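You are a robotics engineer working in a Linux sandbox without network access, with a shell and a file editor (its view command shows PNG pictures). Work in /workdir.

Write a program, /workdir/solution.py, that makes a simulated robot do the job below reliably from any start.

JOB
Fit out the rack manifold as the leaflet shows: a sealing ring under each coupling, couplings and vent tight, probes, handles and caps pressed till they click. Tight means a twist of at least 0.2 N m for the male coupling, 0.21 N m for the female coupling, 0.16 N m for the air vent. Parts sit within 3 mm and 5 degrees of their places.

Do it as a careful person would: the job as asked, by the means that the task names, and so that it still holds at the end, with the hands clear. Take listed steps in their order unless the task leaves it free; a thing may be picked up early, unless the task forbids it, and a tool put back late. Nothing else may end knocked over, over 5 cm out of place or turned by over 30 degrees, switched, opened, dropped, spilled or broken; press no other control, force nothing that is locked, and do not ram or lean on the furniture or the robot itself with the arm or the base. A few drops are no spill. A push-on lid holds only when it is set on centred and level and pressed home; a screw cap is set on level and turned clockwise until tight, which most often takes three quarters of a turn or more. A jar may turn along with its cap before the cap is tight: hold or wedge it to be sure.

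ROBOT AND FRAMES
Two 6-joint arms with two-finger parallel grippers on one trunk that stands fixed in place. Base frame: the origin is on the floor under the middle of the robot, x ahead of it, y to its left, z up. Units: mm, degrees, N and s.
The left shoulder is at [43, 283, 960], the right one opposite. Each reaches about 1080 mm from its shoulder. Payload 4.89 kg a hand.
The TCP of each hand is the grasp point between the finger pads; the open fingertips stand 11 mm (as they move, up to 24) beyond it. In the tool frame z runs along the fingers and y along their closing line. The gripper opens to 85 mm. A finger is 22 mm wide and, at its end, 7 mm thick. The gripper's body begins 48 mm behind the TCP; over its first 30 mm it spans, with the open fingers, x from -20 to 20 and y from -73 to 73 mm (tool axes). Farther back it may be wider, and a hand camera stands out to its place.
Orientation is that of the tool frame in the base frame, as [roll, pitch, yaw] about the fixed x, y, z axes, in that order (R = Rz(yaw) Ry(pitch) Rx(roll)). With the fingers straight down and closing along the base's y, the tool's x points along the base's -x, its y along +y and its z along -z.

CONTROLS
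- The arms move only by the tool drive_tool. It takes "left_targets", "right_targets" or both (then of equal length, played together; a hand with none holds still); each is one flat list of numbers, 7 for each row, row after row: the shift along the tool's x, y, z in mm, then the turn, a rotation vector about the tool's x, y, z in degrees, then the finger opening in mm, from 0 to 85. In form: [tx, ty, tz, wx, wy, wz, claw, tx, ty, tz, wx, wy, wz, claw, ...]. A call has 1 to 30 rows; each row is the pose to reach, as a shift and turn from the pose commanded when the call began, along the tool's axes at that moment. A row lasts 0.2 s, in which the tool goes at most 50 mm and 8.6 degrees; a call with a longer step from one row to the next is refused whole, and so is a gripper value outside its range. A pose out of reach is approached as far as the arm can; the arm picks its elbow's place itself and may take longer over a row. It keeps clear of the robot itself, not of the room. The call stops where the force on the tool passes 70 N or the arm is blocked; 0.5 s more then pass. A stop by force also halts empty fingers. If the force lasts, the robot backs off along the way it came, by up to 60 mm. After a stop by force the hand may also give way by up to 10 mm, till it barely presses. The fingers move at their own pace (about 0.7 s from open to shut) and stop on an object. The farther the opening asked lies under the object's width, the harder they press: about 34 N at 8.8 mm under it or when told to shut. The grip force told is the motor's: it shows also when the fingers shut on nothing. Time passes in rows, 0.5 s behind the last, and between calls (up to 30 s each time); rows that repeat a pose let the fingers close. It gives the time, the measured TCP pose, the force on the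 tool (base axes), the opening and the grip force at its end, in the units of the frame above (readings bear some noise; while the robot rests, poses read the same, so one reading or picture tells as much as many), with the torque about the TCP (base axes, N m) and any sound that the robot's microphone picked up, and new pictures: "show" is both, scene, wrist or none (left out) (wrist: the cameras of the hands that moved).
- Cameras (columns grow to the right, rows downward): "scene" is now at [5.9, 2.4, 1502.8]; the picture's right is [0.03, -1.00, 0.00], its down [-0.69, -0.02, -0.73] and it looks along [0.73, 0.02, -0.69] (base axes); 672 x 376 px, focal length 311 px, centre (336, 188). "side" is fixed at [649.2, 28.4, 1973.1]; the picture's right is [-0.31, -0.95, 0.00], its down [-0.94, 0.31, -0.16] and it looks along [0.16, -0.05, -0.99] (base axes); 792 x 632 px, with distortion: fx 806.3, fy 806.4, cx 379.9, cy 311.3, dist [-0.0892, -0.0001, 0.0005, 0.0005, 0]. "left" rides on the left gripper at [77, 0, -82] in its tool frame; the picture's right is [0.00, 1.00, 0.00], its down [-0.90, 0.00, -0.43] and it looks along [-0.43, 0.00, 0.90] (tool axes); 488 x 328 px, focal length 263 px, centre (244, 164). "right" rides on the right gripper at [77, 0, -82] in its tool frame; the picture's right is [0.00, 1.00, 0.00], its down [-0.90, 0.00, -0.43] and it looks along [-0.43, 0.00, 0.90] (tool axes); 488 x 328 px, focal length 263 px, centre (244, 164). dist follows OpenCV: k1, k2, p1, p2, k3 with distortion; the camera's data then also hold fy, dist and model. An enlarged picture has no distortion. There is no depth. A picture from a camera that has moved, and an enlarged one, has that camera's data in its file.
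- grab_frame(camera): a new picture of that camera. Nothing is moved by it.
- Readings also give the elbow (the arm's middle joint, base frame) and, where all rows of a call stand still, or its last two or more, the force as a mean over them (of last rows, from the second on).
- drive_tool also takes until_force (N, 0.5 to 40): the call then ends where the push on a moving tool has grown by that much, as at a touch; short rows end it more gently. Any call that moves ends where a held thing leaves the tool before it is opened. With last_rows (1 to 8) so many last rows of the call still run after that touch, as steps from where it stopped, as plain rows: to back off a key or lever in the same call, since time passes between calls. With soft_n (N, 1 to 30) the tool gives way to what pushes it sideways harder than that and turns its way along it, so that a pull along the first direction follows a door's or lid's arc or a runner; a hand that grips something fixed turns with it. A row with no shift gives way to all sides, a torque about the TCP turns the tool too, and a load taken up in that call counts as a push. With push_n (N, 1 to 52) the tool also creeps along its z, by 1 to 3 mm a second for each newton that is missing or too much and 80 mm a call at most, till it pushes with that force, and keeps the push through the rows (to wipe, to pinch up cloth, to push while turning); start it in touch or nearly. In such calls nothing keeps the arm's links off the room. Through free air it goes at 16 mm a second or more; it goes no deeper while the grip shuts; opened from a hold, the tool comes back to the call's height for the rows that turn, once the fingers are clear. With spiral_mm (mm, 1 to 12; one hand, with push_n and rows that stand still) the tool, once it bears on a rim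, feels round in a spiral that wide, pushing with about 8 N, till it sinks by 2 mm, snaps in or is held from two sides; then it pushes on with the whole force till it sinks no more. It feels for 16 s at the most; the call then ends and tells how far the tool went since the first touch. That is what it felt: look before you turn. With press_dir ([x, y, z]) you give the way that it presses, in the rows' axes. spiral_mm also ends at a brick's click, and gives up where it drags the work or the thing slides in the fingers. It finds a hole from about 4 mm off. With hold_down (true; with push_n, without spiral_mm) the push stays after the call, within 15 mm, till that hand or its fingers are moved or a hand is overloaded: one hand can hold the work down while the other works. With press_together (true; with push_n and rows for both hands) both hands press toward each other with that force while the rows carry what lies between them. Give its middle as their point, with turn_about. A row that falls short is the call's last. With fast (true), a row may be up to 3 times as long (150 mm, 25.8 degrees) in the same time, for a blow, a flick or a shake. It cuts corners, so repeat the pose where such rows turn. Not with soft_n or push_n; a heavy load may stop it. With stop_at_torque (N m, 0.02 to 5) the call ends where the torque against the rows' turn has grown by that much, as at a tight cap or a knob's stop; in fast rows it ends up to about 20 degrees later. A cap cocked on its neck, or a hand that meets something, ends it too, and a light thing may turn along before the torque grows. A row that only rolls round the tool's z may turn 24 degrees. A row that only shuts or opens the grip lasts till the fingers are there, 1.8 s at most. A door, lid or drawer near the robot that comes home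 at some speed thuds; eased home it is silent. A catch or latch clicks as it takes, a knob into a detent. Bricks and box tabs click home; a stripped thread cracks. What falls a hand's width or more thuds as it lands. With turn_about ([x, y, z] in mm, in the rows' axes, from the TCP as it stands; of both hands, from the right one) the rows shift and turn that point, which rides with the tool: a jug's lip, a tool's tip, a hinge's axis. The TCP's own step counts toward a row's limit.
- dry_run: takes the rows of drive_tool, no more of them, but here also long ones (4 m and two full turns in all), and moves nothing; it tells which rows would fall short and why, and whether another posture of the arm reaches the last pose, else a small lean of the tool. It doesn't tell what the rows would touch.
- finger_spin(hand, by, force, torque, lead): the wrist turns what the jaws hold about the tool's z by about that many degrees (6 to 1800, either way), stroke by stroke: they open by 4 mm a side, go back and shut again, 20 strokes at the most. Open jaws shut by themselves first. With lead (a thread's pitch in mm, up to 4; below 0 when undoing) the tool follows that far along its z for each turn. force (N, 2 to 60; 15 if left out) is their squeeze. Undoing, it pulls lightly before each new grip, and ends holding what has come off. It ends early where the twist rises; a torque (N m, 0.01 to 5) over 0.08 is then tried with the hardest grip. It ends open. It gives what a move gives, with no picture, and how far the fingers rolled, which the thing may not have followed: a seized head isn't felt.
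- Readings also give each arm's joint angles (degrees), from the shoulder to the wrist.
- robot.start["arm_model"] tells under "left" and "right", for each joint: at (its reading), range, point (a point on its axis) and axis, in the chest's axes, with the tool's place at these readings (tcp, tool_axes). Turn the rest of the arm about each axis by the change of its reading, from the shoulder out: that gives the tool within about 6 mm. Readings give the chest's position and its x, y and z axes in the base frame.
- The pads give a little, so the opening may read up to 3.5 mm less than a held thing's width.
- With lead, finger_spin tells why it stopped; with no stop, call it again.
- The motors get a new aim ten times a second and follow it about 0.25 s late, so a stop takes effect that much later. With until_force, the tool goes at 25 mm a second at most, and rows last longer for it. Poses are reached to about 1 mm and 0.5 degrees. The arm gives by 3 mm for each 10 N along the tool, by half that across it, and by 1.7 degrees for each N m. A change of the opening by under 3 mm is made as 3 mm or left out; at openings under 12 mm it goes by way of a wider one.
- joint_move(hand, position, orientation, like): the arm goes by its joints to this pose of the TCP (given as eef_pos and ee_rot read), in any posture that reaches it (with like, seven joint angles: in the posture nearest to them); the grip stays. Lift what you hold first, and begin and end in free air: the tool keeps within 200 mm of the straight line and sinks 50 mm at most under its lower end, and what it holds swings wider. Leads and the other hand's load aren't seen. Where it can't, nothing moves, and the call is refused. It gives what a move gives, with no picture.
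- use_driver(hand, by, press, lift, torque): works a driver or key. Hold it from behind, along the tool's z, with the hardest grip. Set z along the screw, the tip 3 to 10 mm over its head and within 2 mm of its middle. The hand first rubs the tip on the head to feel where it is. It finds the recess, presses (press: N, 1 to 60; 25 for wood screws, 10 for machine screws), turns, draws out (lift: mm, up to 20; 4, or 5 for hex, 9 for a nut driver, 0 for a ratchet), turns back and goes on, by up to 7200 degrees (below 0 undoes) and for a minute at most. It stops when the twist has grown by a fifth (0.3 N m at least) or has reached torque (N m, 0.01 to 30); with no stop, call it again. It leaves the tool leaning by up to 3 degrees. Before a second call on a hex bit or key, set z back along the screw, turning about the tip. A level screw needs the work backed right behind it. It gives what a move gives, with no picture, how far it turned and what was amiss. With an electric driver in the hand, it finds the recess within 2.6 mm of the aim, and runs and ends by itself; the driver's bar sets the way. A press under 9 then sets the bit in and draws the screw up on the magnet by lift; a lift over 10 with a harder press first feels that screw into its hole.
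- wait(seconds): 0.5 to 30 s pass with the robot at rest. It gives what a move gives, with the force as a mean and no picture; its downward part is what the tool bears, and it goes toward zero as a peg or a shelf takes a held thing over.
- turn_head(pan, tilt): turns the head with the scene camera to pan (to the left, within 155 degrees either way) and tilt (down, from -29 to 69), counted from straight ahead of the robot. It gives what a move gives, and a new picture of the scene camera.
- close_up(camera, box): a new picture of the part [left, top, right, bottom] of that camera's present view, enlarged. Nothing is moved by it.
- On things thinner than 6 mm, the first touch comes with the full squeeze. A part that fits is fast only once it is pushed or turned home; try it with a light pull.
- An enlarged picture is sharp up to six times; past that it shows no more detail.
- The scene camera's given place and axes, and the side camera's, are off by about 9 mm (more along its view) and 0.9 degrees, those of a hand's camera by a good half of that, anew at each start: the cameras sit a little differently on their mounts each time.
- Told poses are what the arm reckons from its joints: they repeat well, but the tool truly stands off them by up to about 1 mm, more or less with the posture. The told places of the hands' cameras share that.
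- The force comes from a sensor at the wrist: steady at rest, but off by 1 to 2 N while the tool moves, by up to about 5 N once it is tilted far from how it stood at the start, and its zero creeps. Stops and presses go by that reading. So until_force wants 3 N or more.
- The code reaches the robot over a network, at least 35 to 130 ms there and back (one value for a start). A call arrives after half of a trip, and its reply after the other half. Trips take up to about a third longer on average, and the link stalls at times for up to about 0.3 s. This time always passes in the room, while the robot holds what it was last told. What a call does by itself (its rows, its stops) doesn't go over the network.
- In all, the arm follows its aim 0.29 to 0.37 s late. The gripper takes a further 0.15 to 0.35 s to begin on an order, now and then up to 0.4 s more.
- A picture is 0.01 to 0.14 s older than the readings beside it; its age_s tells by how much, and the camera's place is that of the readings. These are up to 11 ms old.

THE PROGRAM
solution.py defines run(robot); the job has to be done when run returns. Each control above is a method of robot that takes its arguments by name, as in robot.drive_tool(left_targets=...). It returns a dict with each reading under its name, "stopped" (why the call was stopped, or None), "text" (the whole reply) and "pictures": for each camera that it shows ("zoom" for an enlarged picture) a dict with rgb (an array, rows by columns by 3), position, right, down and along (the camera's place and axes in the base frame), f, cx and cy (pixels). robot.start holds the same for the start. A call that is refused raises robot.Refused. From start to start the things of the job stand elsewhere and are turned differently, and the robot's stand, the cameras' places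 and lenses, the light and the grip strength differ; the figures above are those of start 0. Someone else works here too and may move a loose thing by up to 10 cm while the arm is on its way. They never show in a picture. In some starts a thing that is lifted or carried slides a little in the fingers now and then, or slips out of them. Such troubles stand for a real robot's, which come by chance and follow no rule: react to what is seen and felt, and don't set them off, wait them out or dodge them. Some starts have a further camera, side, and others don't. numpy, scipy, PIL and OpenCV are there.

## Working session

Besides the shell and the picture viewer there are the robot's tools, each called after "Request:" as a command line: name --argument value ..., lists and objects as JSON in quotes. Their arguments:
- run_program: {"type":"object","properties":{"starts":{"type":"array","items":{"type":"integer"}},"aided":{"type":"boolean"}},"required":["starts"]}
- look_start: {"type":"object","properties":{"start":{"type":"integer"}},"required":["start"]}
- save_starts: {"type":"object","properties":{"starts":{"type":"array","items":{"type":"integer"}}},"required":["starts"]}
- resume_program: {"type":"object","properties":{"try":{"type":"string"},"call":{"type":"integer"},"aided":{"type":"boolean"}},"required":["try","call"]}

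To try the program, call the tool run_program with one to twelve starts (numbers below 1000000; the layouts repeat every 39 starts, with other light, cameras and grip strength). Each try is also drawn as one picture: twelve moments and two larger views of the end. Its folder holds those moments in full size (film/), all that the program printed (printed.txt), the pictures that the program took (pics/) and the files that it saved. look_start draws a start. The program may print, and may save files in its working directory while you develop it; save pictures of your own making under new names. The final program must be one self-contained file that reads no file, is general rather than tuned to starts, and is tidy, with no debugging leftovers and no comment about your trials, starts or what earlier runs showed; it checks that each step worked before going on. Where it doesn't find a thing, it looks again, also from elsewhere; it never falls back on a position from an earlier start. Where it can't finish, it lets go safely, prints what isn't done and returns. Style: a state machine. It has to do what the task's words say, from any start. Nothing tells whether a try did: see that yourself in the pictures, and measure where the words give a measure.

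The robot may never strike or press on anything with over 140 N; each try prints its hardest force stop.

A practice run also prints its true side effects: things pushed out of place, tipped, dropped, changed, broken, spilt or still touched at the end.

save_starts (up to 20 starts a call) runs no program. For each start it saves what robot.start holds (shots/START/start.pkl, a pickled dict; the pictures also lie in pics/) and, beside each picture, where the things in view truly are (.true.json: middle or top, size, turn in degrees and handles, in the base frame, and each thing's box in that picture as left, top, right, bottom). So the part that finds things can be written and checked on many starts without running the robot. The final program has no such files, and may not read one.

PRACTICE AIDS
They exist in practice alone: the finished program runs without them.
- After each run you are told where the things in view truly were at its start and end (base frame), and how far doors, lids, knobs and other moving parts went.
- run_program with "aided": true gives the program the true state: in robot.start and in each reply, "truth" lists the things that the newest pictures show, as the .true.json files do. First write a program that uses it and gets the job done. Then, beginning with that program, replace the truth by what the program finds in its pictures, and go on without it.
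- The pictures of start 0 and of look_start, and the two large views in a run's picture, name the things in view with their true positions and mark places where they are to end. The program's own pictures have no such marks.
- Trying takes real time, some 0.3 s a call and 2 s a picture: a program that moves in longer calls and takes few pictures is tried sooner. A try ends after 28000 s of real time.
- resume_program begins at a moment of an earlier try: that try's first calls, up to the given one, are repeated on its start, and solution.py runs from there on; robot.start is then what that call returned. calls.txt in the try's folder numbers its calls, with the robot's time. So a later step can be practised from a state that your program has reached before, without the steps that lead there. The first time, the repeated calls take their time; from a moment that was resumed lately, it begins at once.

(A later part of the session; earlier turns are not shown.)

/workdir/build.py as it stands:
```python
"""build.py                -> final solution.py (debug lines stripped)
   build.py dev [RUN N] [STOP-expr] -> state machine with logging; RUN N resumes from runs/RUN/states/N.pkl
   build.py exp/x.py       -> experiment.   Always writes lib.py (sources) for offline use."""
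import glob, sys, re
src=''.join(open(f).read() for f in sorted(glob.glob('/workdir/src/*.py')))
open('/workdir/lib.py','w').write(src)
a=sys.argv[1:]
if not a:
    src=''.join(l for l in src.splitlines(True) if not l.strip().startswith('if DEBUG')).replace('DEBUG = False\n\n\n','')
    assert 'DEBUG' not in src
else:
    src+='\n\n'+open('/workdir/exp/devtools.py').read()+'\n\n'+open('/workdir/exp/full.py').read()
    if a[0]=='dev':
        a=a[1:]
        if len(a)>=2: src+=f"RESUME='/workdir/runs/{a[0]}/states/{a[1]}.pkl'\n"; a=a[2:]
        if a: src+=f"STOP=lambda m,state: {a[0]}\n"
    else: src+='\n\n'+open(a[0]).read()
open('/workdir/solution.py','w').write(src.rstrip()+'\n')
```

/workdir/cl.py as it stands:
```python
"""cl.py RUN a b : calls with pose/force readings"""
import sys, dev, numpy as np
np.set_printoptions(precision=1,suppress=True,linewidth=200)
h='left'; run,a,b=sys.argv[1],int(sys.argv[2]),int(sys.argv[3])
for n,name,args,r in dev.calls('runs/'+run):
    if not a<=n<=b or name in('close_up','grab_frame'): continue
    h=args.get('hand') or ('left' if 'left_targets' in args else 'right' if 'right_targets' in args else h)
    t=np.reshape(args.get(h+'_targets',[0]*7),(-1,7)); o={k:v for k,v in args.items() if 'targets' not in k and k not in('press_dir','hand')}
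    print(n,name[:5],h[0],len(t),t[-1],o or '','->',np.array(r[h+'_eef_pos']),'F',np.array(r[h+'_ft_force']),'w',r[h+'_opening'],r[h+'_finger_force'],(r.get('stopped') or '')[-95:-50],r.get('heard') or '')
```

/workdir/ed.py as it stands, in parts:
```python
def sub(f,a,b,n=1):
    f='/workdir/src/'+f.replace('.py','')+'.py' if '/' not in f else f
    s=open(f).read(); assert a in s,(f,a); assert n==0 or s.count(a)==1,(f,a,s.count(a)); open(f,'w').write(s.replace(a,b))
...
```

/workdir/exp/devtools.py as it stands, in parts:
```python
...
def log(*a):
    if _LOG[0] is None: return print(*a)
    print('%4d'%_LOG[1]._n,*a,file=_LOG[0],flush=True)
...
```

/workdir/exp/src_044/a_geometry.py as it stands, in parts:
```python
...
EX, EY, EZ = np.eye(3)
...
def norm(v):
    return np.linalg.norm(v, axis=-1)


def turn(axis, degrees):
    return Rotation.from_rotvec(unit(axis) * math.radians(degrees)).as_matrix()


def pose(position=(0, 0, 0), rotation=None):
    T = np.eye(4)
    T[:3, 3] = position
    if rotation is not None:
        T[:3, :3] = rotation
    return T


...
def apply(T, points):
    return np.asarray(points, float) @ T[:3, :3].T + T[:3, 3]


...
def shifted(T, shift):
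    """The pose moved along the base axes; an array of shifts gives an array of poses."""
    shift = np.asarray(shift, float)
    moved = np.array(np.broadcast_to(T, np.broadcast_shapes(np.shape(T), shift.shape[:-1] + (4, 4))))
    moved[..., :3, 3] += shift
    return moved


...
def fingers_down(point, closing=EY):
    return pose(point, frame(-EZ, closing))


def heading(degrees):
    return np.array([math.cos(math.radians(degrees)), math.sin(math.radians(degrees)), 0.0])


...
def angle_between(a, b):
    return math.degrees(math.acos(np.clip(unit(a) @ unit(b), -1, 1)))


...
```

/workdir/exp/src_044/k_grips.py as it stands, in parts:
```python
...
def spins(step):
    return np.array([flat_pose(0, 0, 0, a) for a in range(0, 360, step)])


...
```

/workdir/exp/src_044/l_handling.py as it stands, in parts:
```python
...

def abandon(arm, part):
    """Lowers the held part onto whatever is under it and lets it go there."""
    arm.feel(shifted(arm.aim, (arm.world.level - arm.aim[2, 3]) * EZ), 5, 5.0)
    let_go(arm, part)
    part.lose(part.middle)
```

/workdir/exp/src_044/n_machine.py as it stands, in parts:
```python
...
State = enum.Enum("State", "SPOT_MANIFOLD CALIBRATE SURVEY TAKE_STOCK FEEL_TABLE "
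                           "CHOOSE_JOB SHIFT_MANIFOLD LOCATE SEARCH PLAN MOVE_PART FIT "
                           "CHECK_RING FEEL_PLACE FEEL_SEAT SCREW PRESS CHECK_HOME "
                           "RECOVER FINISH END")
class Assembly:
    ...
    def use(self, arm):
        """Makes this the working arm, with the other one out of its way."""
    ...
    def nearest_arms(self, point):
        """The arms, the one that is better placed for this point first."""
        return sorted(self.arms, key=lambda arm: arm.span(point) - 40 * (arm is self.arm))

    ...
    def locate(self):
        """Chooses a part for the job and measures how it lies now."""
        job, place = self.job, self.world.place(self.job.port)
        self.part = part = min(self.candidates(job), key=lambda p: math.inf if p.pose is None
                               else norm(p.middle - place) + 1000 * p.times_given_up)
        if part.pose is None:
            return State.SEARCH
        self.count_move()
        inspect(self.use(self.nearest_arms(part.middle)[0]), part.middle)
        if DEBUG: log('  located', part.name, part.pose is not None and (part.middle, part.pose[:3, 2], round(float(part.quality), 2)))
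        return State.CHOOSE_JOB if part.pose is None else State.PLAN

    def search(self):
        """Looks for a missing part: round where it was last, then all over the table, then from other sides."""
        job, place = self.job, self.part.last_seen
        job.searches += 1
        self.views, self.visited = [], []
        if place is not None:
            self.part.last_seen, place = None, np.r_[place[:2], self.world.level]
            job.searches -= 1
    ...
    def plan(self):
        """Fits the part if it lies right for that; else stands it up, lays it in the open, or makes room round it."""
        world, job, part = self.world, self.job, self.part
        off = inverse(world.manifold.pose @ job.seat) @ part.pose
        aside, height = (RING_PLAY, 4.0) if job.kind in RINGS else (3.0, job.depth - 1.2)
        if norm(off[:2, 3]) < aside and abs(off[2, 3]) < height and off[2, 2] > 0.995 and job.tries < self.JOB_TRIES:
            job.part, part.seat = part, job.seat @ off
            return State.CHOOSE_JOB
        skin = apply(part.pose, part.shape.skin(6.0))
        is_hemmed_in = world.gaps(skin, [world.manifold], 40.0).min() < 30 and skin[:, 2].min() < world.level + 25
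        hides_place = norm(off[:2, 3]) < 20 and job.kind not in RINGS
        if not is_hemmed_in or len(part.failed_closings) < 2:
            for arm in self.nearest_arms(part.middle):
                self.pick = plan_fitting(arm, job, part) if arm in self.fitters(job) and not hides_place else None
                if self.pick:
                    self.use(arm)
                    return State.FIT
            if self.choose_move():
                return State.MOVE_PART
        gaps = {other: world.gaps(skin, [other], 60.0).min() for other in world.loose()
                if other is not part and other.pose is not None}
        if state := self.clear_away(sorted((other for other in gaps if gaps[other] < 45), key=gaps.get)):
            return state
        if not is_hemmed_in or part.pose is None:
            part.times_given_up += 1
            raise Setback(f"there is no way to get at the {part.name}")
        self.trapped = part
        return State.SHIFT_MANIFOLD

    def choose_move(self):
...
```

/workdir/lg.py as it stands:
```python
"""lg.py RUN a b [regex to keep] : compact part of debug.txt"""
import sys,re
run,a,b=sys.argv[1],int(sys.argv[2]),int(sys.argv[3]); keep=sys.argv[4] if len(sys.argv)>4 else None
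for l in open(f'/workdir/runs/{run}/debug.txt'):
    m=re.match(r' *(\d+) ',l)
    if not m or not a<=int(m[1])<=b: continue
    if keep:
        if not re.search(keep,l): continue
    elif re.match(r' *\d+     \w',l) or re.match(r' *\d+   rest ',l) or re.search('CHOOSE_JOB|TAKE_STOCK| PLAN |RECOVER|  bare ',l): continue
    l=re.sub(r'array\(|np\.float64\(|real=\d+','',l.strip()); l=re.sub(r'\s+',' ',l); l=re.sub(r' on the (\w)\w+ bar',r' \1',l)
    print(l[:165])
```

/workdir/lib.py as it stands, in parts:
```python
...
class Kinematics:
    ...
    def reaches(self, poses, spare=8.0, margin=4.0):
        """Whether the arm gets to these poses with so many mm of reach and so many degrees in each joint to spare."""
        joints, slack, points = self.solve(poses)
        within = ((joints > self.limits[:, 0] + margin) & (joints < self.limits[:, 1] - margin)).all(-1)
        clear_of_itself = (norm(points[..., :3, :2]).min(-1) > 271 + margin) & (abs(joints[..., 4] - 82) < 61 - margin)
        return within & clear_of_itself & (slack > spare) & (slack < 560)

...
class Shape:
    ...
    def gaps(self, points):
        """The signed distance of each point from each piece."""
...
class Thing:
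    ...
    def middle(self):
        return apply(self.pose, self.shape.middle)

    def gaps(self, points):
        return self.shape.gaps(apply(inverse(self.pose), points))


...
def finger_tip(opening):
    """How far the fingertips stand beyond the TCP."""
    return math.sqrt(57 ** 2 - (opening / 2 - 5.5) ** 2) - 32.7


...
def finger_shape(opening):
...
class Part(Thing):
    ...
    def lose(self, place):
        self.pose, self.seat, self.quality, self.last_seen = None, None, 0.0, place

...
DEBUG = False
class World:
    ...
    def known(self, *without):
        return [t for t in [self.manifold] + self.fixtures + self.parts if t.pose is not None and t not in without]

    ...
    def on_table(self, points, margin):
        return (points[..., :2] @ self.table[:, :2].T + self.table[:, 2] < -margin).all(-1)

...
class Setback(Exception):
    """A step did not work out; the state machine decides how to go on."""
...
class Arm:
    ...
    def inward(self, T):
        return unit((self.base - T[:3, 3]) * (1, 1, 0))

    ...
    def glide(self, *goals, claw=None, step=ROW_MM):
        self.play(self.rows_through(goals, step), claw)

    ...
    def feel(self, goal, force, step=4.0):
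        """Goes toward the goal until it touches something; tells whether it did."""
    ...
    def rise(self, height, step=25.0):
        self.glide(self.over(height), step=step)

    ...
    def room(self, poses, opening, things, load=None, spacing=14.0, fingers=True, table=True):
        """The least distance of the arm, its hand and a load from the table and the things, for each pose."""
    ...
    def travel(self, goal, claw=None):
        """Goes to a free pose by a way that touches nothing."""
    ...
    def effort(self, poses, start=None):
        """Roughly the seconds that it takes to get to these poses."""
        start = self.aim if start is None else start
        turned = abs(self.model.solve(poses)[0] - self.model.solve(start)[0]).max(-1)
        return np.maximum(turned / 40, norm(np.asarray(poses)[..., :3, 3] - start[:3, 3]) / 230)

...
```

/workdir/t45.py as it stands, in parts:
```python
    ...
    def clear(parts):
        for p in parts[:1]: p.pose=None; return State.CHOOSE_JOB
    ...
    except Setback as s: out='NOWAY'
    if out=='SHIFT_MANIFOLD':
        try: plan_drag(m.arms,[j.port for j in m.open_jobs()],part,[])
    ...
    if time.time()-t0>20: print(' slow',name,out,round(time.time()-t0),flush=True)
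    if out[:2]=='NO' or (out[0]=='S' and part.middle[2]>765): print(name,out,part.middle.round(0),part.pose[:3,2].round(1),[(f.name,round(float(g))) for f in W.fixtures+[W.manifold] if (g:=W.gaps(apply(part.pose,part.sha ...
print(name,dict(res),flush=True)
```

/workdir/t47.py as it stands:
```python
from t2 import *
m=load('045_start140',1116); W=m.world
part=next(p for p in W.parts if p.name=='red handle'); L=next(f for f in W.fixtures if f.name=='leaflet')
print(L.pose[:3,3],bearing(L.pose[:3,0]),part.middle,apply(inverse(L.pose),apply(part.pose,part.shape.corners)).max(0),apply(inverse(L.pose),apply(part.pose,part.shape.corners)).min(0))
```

```bash
cd /workdir && cat > e_tmp.py <<'E'
from ed import *
s=open('src/k_grips.py').read()
s+='''

def tip_poses():
    """Poses of the closed hand, upright or leaning, with its lowest edge on the origin, and their costs."""
    poses, costs = [], []
    for axis, lean in itertools.product((EX, EY), range(-48, 49, 12)):
        T = fingers_down((0, 0, 0)) @ pose((0, 0, 0), turn(axis, lean))
        corners = apply(T, finger_shape(0).corners)
        poses.append(spins(20) @ shifted(T, -corners[corners[:, 2] < corners[:, 2].min() + 0.1].mean(0)))
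        costs.append((lean / 25) ** 2)
    return np.concatenate(poses), np.repeat(costs, len(poses[0]))


def plan_slide(arm, part):
    """A pose with the closed fingertips on the part and a shift that slides it into the open, or None."""
    world, others, skin = arm.world, arm.world.known(part), apply(part.pose, part.shape.skin(4.0))
    shifts = np.array([40 * heading(a) for a in range(0, 360, 20)])
    steps = shifts[:, None] * np.linspace(0, 1, 6)[:, None]
    rooms = world.gaps(skin + 2 * EZ + steps[:, :, None], others, 40.0).min(-1)
    gains = rooms[:, -1] + 0.4 * shifts @ arm.inward(part.pose)
    is_free = (rooms.min(1) > min(rooms[0, 0], 2) - 0.5) & world.on_table(part.middle + shifts, 40)
    if not is_free.any():
        return None
    way = steps[np.where(is_free, gains, -np.inf).argmax()]
    tops = skin[(world.gaps(skin + 2 * EZ, [part]) > 1.0) & (world.gaps(skin - 1.2 * EZ, [part]) < -0.2)]
    tools, costs = tip_poses()
    poses = shifted(tools, tops[:, None]).reshape(-1, 4, 4)
    costs = np.add.outer(norm((tops - part.middle)[:, :2]) / 4, costs).ravel() + arm.effort(poses) / 8
    usable = np.flatnonzero(arm.model.reaches(poses, 10) & arm.model.reaches(shifted(poses, 30 * EZ), 5))
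    for T in poses[usable[np.argsort(costs[usable])][:1500]]:
        tips, along = apply(T, finger_shape(0).skin(3.0)), shifted(T, np.vstack([30 * EZ, way]))
        if (world.gaps(tips, others, 4.0).min() > 1.5 and world.gaps(tips, [part], 4.0).min() > -1.5
                and arm.model.reaches(along, 5).all()
                and world.gaps(tips + way[:, None], others, 4.0).min() > 1.0
                and arm.room(along, 0, others, spacing=9.0, fingers=False).min() > 3):
            return T, way[-1]
    return None
'''
open('src/k_grips.py','w').write(s)
sub('src/l_handling.py','''def abandon(arm, part):''','''def slide(arm, part, T, shift):
    """Bears lightly on the part with the closed fingertips and draws it along the table."""
    arm.travel(shifted(T, 30 * EZ), 0)
    touched = arm.feel(shifted(T, 6 * EZ), 4, 4.0) or arm.feel(shifted(T, -3 * EZ), 4, 1.0)
    if DEBUG: log('  slide', part.name, touched, arm.pose[:3, 3] - T[:3, 3], shift, 'tilt %.0f' % angle_between(T[:3, 2], -EZ), arm.force)
    if touched:
        arm.glide(shifted(arm.aim, -1.5 * EZ))
        arm.feel(shifted(arm.aim, shift), 15, 4.0)
        if DEBUG: log('  slid', arm.pose[:3, 3] - T[:3, 3], arm.force)
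        part.lose(part.middle + (arm.pose - T)[:3, 3] * (1, 1, 0))
        part.failed_closings.clear()
    arm.rise(30)
    if not touched:
        raise Setback(f"the fingertips have missed the {part.name}")


def abandon(arm, part):''')
sub('src/n_machine.py','''"CHOOSE_JOB SHIFT_MANIFOLD LOCATE SEARCH PLAN MOVE_PART FIT "''','''"CHOOSE_JOB SHIFT_MANIFOLD LOCATE SEARCH PLAN SLIDE_PART MOVE_PART FIT "''')
sub('src/n_machine.py','''        if not is_hemmed_in or part.pose is None:
            part.times_given_up += 1
            raise Setback(f"there is no way to get at the {part.name}")
        self.trapped = part
        return State.SHIFT_MANIFOLD
''','''        if part.pose is None:
            return State.CHOOSE_JOB
        self.part = self.trapped = part
        return State.SHIFT_MANIFOLD if is_hemmed_in else State.SLIDE_PART

    def slide_part(self):
        """Draws a part that no grip gets at away from what is in the way, and nearer to the robot."""
        for arm in self.nearest_arms(self.part.middle):
            if plan := plan_slide(arm, self.part):
                slide(self.use(arm), self.part, *plan)
                return State.CHOOSE_JOB
        self.part.times_given_up += 1
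        raise Setback(f"there is no way to get at the {self.part.name}")
''')
E
python3 e_tmp.py; python3 build.py dev >/dev/null; grep -n "def shifted" -A6 src/a_geometry.py; python3 - <<'E'
s=open('/workdir/t45.py').read()
s=s.replace("    if out=='SHIFT_MANIFOLD':","""    if out=='SLIDE_PART':
        t1=time.time(); pl=next(filter(None,(plan_slide(a,part) for a in m.nearest_arms(part.middle))),None)
        if pl is None: out='NOWAY'
        else: print('  slide',part.middle.round(0),'tilt %.0f'%angle_between(pl[0][:3,2],-EZ),pl[1].round(0),'t %.1f'%(time.time()-t1))
    if out=='SHIFT_MANIFOLD':""").replace("(out[0]=='S' and","(out[:2]=='SH' and")
open('/workdir/t45.py','w').write(s)
E
cat >> t47.py <<'E'
for a in m.arms:
    t=time.time(); pl=plan_slide(a,part)
    print(a.name,pl and (apply(pl[0],finger_tip(0)*EZ)-part.middle,angle_between(pl[0][:3,2],-EZ),pl[1]),time.time()-t)
E
python3 t47.py; bash mc2.sh; cut -c1-150 /tmp/mc1.txt /tmp/mc2.txt
```

```text
69:def shifted(T, shift):
70-    """The pose moved along the base axes; an array of shifts gives an array of poses."""
71-    shift = np.asarray(shift, float)
72-    moved = np.array(np.broadcast_to(T, np.broadcast_shapes(np.shape(T), shift.shape[:-1] + (4, 4))))
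73-    moved[..., :3, 3] += shift
74-    return moved
75-
[1032.01  100.7   739.47] -2.0 [1013.03  -92.37  749.29] [   3.7  -167.08   23.04] [ -28.38 -218.28   -0.49]
left None 0.1250476837158203
right (array([ 8.05, -5.66, 16.6 ]), 36.0, array([-40.,   0.,   0.])) 0.05150008201599121
  slide [ 977. -209.  742.] tilt 12 [-38. -14.   0.] t 0.0
  slide [1025. -430.  742.] tilt 24 [-7. 39.  0.] t 0.1
  slide [988.  -7. 742.] tilt 24 [-40.   0.   0.] t 0.0
small ring NOWAY [1044. -364.  752.] [0. 1. 0.] []
  slide [ 977. -226.  742.] tilt 12 [-38. -14.   0.] t 0.0
  slide [995. 133. 742.] tilt 24 [-38.  14.   0.] t 0.0
  slide [1011. -164.  794.] tilt 24 [-40.   0.   0.] t 0.0
  slide [1054. -189.  872.] tilt 36 [-40.   0.   0.] t 0.0
small ring {'FIT': 26, 'MOVE_PART': 33, 'SLIDE_PART': 7, 'SHIFT_MANIFOLD': 3, 'NOWAY': 1}
handle NOWAY [865. 467. 748.] [ 1.   0.1 -0.1] [('carton', 5), ('carton', 11)]
handle NOWAY [1032. -513.  748.] [-0.8 -0.6 -0. ] [('carton', 3)]
  slide [838. 439. 748.] tilt 24 [-31. -26.   0.] t 0.8
  slide [1033. -478.  748.] tilt 24 [31. 26.  0.] t 0.2
handle {'MOVE_PART': 30, 'NOWAY': 2, 'FIT': 3, 'SLIDE_PART': 2, 'SHIFT_MANIFOLD': 3}
  slide [1058.  174.  741.] tilt 36 [-20.  35.   0.] t 0.1
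  slide [1064. -289.  741.] tilt 24 [-20. -35.   0.] t 0.0
  slide [ 989. -235.  741.] tilt 12 [-38. -14.   0.] t 0.0
  slide [ 982. -134.  741.] tilt 24 [-40.   0.   0.] t 0.0
large ring {'FIT': 50, 'MOVE_PART': 11, 'SHIFT_MANIFOLD': 5, 'SLIDE_PART': 4}
  slide [999. 165. 750.] tilt 24 [ 7. 39.  0.] t 0.1
small cap {'MOVE_PART': 32, 'FIT': 7, 'SLIDE_PART': 1}
```

```bash
cd /workdir; python3 build.py dev 045_start140 1110 "all(j.done for j in m.jobs[:12])"; python3 namecheck.py | grep -v "unused local" | cut -c1-120
```

```text
undefined self in top
undefined _KEEP in keep
unused globals ['checkpoint', 'say', 'setup', 'truth']
unused methods ['calibrate', 'check_home', 'check_ring', 'choose_job', 'feel_place', 'feel_seat', 'feel_table', 'finish'
unknown attrs ['ALL_SETBACKS', 'JOB_MOVES', 'JOB_SETBACKS', 'JOB_TRIES', 'ROWS', 'ROW_DEGREES', 'ROW_MM']
unused attrs []
```

Request:
resume_program --try "045_start140" --call 1110

```text
start 140: the program ran to its end; ended at 2177 s after 143 calls; force stops 0; side effects: none; picture: runs/046_start140/film.png
truly, at the start (base frame, mm): rack manifold middle [840.0, 17.0, 777.0], turned -90.0 degrees; small sealing ring middle [816.0, 257.0, 761.0], turned -86.0 degrees; large sealing ring middle [812.0, 312.0, 761.0], turned -86.0 degrees; small sealing ring middle [878.0, 262.0, 761.0], turned -86.0 degrees; large sealing ring middle [874.0, 317.0, 761.0], turned -86.0 degrees; male coupling middle [985.0, -375.0, 752.0], turned -99.0 degrees; small dust cap middle [580.0, -214.0, 750.0], turned 156.0 degrees; female coupling middle [825.0, -386.0, 764.0], turned -138.0 degrees; large dust cap middle [729.0, -363.0, 753.0], turned -151.0 degrees; temperature probe middle [970.0, 86.0, 749.0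], turned 26.0 degrees; valve handle middle [708.0, 240.0, 747.0], turned -141.0 degrees; male coupling middle [727.0, -295.0, 754.0], turned 91.0 degrees; small dust cap middle [714.0, -148.0, 750.0], turned 60.0 degrees; female coupling middle [714.0, -14.0, 754.0], turned 164.0 degrees; large dust cap middle [878.0, -315.0, 757.0], turned -26.0 degrees; temperature probe middle [892.0, 373.0, 759.0], turned -35.0 degrees
truly, at the end (base frame, mm): rack manifold middle [701.0, 32.0, 777.0], turned -90.0 degrees; small sealing ring middle [743.0, 60.0, 806.0], turned -134.0 degrees; large sealing ring middle [743.0, -5.0, 806.0], turned -157.0 degrees; small sealing ring middle [659.0, 59.0, 806.0], turned -67.0 degrees; large sealing ring middle [660.0, -5.0, 806.0], turned -21.0 degrees; male coupling middle [659.0, 59.0, 825.0], turned 5.0 degrees; small dust cap middle [580.0, -214.0, 750.0], turned 156.0 degrees; female coupling middle [660.0, -6.0, 827.0], turned 62.0 degrees; large dust cap middle [729.0, -363.0, 753.0], turned -151.0 degrees; temperature probe middle [744.0, -55.0, 822.0], turned -172.0 degrees; valve handle middle [708.0, 240.0, 747.0], turned -141.0 degrees; male coupling middle [743.0, 60.0, 825.0], turned 129.0 degrees; small dust cap middle [714.0, -148.0, 750.0], turned 60.0 degrees; female coupling middle [744.0, -5.0, 827.0], turned -120.0 degrees; large dust cap middle [878.0, -315.0, 757.0], turned -26.0 degrees; temperature probe middle [660.0, -56.0, 822.0], turned -174.0 degrees
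left: ['blue handle on the supply bar', 'red small cap on the return bar', 'blue small cap on the supply bar'] setbacks 2
```

```bash
cd /workdir && python3 lg.py 046_start140 1110 1260 | grep -v "moves\|in hand\|pre-grasp" | cut -c1-170 | head -50; python3 cl.py 046_start140 1121 1130 | cut -c1-170
```

```text
1114 SPOT_MANIFOLD right t=1977 
1114 LOCATE right red handle r t=1977 
1120 located red handle ([1012.95, -92.46, 749.45]), [-0.74, 0.21, -0.64]), 0.81)
1120 SLIDE_PART right t=1982 
1123 slide red handle True [-0.06 -0.16 0.95] [-40. 0. 0.] tilt 36 [-1.7 1.4 0.9]
1125 slid [-39.56 0.24 0.15] [-2.2 1.6 0.8]
1126 SEARCH right t=1994 
1136 identify [1015.44 -92.38 745.47] [('red small cap', 0.43), 0.5)), ('red large cap', 0.36), 0.57)), ('red handle', 0.75), 1.0))]
1136 LOCATE right red handle r t=2003 
1142 located red handle ([1014.64, -92.27, 749.04]), [-0.81, 0.2 , -0.56]), 0.73)
1142 SLIDE_PART right t=2008 
1145 slide red handle False [ 0.06 -0.55 -1.95] [-40. 0. 0.] tilt 36 [-2.1 1.7 0.8]
1146 SETBACK SLIDE_PART red handle r | the fingertips have missed the red handle
1147 LOCATE right red handle r t=2020 
1153 located red handle ([1014.31, -92.64, 748.91]), [-0.9 , -0.03, -0.44]), 0.68)
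1153 SLIDE_PART right t=2024 
1157 slide red handle False [ 0.12 -0.42 0.02] [-40. 0. 0.] tilt 24 [-2.6 0.2 4.9]
1160 SETBACK SLIDE_PART red handle r | the fingertips have missed the red handle
1160 LOCATE right red handle r t=2037 
1166 located red handle ([1014.37, -92.96, 748.69]), [-0.86, -0.01, -0.52]), 0.66)
1166 SLIDE_PART right t=2042 
1169 slide red handle True [-0. -0.3 0.63] [-40. 0. 0.] tilt 48 [-2.2 2. 3.2]
1171 slid [-39.6 0.2 -1.57] [-1.9 1.9 2.2]
1172 SEARCH right t=2057 
1182 identify [1013.08 -93.27 745.47] [('red small cap', 0.54), 0.58)), ('red large cap', 0.42), 0.69)), ('red handle', 0.88), 0.99))]
1182 LOCATE right red handle r t=2066 
1188 located red handle ([1012.83, -92.1 , 746.97]), [-1. , 0.07, -0. ]), 0.84)
1188 MOVE_PART right t=2072 
1194 grip red handle width 49.9 of 50 force 42.4 tilt 30 cost 7.6 patch on pad [ 4. 0. -3.] miss [-0.15 -0.12 0.17]
1201 set down red handle True dz 0.5 F [1.3 2.1 2.4] tilt 60 [527.53 15.94 762.07]
1204 LOCATE right red handle r t=2101 
1210 located red handle ([519.85, -1.65, 751.07]), [0., 0., 1.]), 0.74)
1210 FIT right t=2106 
1212 place red handle r [-1.35 0.53 -0. ] q 0.84
1219 grip red handle width 14.7 of 15 force 39.5 tilt 0 cost 0.3 patch on pad [ 0. 0. -3.2] miss [-0.08 0.17 -0.12]
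1228 lowered red handle r left 11.1 of 11.8 [-0.04 0.48] F [0.1 0.8 2. ]
1230 lowered red handle r left 8.4 of 11.8 [0.16 0.78] F [-0.7 4.1 -0.1]
1231 lowered red handle r left 2.4 of 11.8 [0.26 1.18] F [-0.8 0.8 3.1] it sank and bears again, or i
1234 FEEL_SEAT right red handle r t=2149 
1240 top red handle r proud 1.1
1240 PRESS right t=2158 
1241 heard snap
1241 press 35 z 842.6 [-0.5 2.2 34.2] [ 0.29 -0.4 1.2 -0.7 -0.1 -0. ]
1246 CHECK_HOME right t=2166 
1252 top red handle r proud -0.1
1121 drive r 6 [62.6 73.8 93.6 -1.5  5.4 15.7  0. ]  -> [1009.1  -89.6  815.5] F [-2.1  1.5  1.5] w 0.0 34.2  
1122 drive r 6 [-14.1   0.   19.4   0.    0.    0.    0. ] {'until_force': 4} -> [1008.9  -89.3  791.5] F [-2.8  1.3  1.1] w 0.0 34.5  
1123 drive r 9 [-5.3  0.   7.3  0.   0.   0.   0. ] {'until_force': 4} -> [1009.   -89.3  786.5] F [-1.7  1.4  0.9] w 0.0 34.7  much as was asked; the commanded pose now 
1124 drive r 2 [-0.9  0.   1.2  0.   0.   0.   0. ]  -> [1008.8  -89.3  785. ] F [-2.3  1.   1. ] w 0.0 35.3  
1125 drive r 10 [-30.4  13.7 -22.1   0.    0.    0.    0. ] {'until_force': 15} -> [969.5 -88.9 785.7] F [-2.2  1.6  0.8] w 0.0 34.9  
1126 drive r 3 [ 17.6   0.  -24.3   0.    0.    0.    0. ]  -> [969.1 -88.9 815.2] F [-2.1  1.3  1.1] w 0.0 34.5  
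1127 drive r 8 [  93.5  -19.1 -155.3   13.7  -17.8   14.8   85. ]  -> [961.2 -66.  996.1] F [-1.5  1.2  1.4] w 84.9 0.1  
1129 drive r 8 [-108.2  -53.6   35.7  -15.    10.4  -29.8   85. ]  -> [911.4  40.8 951.7] F [-1.9  1.   0.5] w 84.9 0.0  
```

```bash
cd /workdir && ls src && wc -l src/*.py && diff -r exp/src_044 src | head -220
```

```text
a_geometry.py
b_kinematics.py
c_camera.py
d_shapes.py
e_fitting.py
f_parts.py
g_world.py
h_arm.py
j_survey.py
k_grips.py
l_handling.py
m_mounting.py
n_machine.py
   112 src/a_geometry.py
    67 src/b_kinematics.py
   119 src/c_camera.py
   204 src/d_shapes.py
   249 src/e_fitting.py
   158 src/f_parts.py
   243 src/g_world.py
   369 src/h_arm.py
   278 src/j_survey.py
   321 src/k_grips.py
   164 src/l_handling.py
   265 src/m_mounting.py
   432 src/n_machine.py
  2981 total
diff -r exp/src_044/k_grips.py src/k_grips.py
284a285,321
> 
> 
> def tip_poses():
>     """Poses of the closed hand, upright or leaning, with its lowest edge on the origin, and their costs."""
>     poses, costs = [], []
>     for axis, lean in itertools.product((EX, EY), range(-48, 49, 12)):
>         T = fingers_down((0, 0, 0)) @ pose((0, 0, 0), turn(axis, lean))
>         corners = apply(T, finger_shape(0).corners)
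>         poses.append(spins(20) @ shifted(T, -corners[corners[:, 2] < corners[:, 2].min() + 0.1].mean(0)))
>         costs.append((lean / 25) ** 2)
>     return np.concatenate(poses), np.repeat(costs, len(poses[0]))
> 
> 
> def plan_slide(arm, part):
>     """A pose with the closed fingertips on the part and a shift that slides it into the open, or None."""
>     world, others, skin = arm.world, arm.world.known(part), apply(part.pose, part.shape.skin(4.0))
>     shifts = np.array([40 * heading(a) for a in range(0, 360, 20)])
>     steps = shifts[:, None] * np.linspace(0, 1, 6)[:, None]
>     rooms = world.gaps(skin + 2 * EZ + steps[:, :, None], others, 40.0).min(-1)
>     gains = rooms[:, -1] + 0.4 * shifts @ arm.inward(part.pose)
>     is_free = (rooms.min(1) > min(rooms[0, 0], 2) - 0.5) & world.on_table(part.middle + shifts, 40)
>     if not is_free.any():
>         return None
>     way = steps[np.where(is_free, gains, -np.inf).argmax()]
>     tops = skin[(world.gaps(skin + 2 * EZ, [part]) > 1.0) & (world.gaps(skin - 1.2 * EZ, [part]) < -0.2)]
>     tools, costs = tip_poses()
>     poses = shifted(tools, tops[:, None]).reshape(-1, 4, 4)
>     costs = np.add.outer(norm((tops - part.middle)[:, :2]) / 4, costs).ravel() + arm.effort(poses) / 8
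>     usable = np.flatnonzero(arm.model.reaches(poses, 10) & arm.model.reaches(shifted(poses, 30 * EZ), 5))
>     for T in poses[usable[np.argsort(costs[usable])][:1500]]:
>         tips, along = apply(T, finger_shape(0).skin(3.0)), shifted(T, np.vstack([30 * EZ, way]))
>         if (world.gaps(tips, others, 4.0).min() > 1.5 and world.gaps(tips, [part], 4.0).min() > -1.5
>                 and arm.model.reaches(along, 5).all()
>                 and world.gaps(tips + way[:, None], others, 4.0).min() > 1.0
>                 and arm.room(along, 0, others, spacing=9.0, fingers=False).min() > 3):
>             return T, way[-1]
>     return None
diff -r exp/src_044/l_handling.py src/l_handling.py
143a144,159
> def slide(arm, part, T, shift):
>     """Bears lightly on the part with the closed fingertips and draws it along the table."""
>     arm.travel(shifted(T, 30 * EZ), 0)
>     touched = arm.feel(shifted(T, 6 * EZ), 4, 4.0) or arm.feel(shifted(T, -3 * EZ), 4, 1.0)
>     if DEBUG: log('  slide', part.name, touched, arm.pose[:3, 3] - T[:3, 3], shift, 'tilt %.0f' % angle_between(T[:3, 2], -EZ), arm.force)
>     if touched:
>         arm.glide(shifted(arm.aim, -1.5 * EZ))
>         arm.feel(shifted(arm.aim, shift), 15, 4.0)
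>         if DEBUG: log('  slid', arm.pose[:3, 3] - T[:3, 3], arm.force)
>         part.lose(part.middle + (arm.pose - T)[:3, 3] * (1, 1, 0))
>         part.failed_closings.clear()
>     arm.rise(30)
>     if not touched:
>         raise Setback(f"the fingertips have missed the {part.name}")
> 
> 
diff -r exp/src_044/n_machine.py src/n_machine.py
8c8
<                            "CHOOSE_JOB SHIFT_MANIFOLD LOCATE SEARCH PLAN MOVE_PART FIT "
---
>                            "CHOOSE_JOB SHIFT_MANIFOLD LOCATE SEARCH PLAN SLIDE_PART MOVE_PART FIT "
249,253c249,261
<         if not is_hemmed_in or part.pose is None:
<             part.times_given_up += 1
<             raise Setback(f"there is no way to get at the {part.name}")
<         self.trapped = part
<         return State.SHIFT_MANIFOLD
---
>         if part.pose is None:
>             return State.CHOOSE_JOB
>         self.part = self.trapped = part
>         return State.SHIFT_MANIFOLD if is_hemmed_in else State.SLIDE_PART
> 
>     def slide_part(self):
>         """Draws a part that no grip gets at away from what is in the way, and nearer to the robot."""
>         for arm in self.nearest_arms(self.part.middle):
>             if plan := plan_slide(arm, self.part):
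>                 slide(self.use(arm), self.part, *plan)
>                 return State.CHOOSE_JOB
>         self.part.times_given_up += 1
>         raise Setback(f"there is no way to get at the {self.part.name}")
```

```bash
cd /workdir && cat build.py && cat ed.py
```

```text
"""build.py                -> final solution.py (debug lines stripped)
   build.py dev [RUN N] [STOP-expr] -> state machine with logging; RUN N resumes from runs/RUN/states/N.pkl
   build.py exp/x.py       -> experiment.   Always writes lib.py (sources) for offline use."""
import glob, sys, re
src=''.join(open(f).read() for f in sorted(glob.glob('/workdir/src/*.py')))
open('/workdir/lib.py','w').write(src)
a=sys.argv[1:]
if not a:
    src=''.join(l for l in src.splitlines(True) if not l.strip().startswith('if DEBUG')).replace('DEBUG = False\n\n\n','')
    assert 'DEBUG' not in src
else:
    src+='\n\n'+open('/workdir/exp/devtools.py').read()+'\n\n'+open('/workdir/exp/full.py').read()
    if a[0]=='dev':
        a=a[1:]
        if len(a)>=2: src+=f"RESUME='/workdir/runs/{a[0]}/states/{a[1]}.pkl'\n"; a=a[2:]
        if a: src+=f"STOP=lambda m,state: {a[0]}\n"
    else: src+='\n\n'+open(a[0]).read()
open('/workdir/solution.py','w').write(src.rstrip()+'\n')
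def sub(f,a,b,n=1):
    f='/workdir/src/'+f.replace('.py','')+'.py' if '/' not in f else f
    s=open(f).read(); assert a in s,(f,a); assert n==0 or s.count(a)==1,(f,a,s.count(a)); open(f,'w').write(s.replace(a,b))
def between(f,a,b,new):
    f='/workdir/src/'+f.replace('.py','')+'.py' if '/' not in f else f
    s=open(f).read(); i=s.index(a); j=s.index(b,i+1) if b else len(s); open(f,'w').write(s[:i]+new+s[j:])
```

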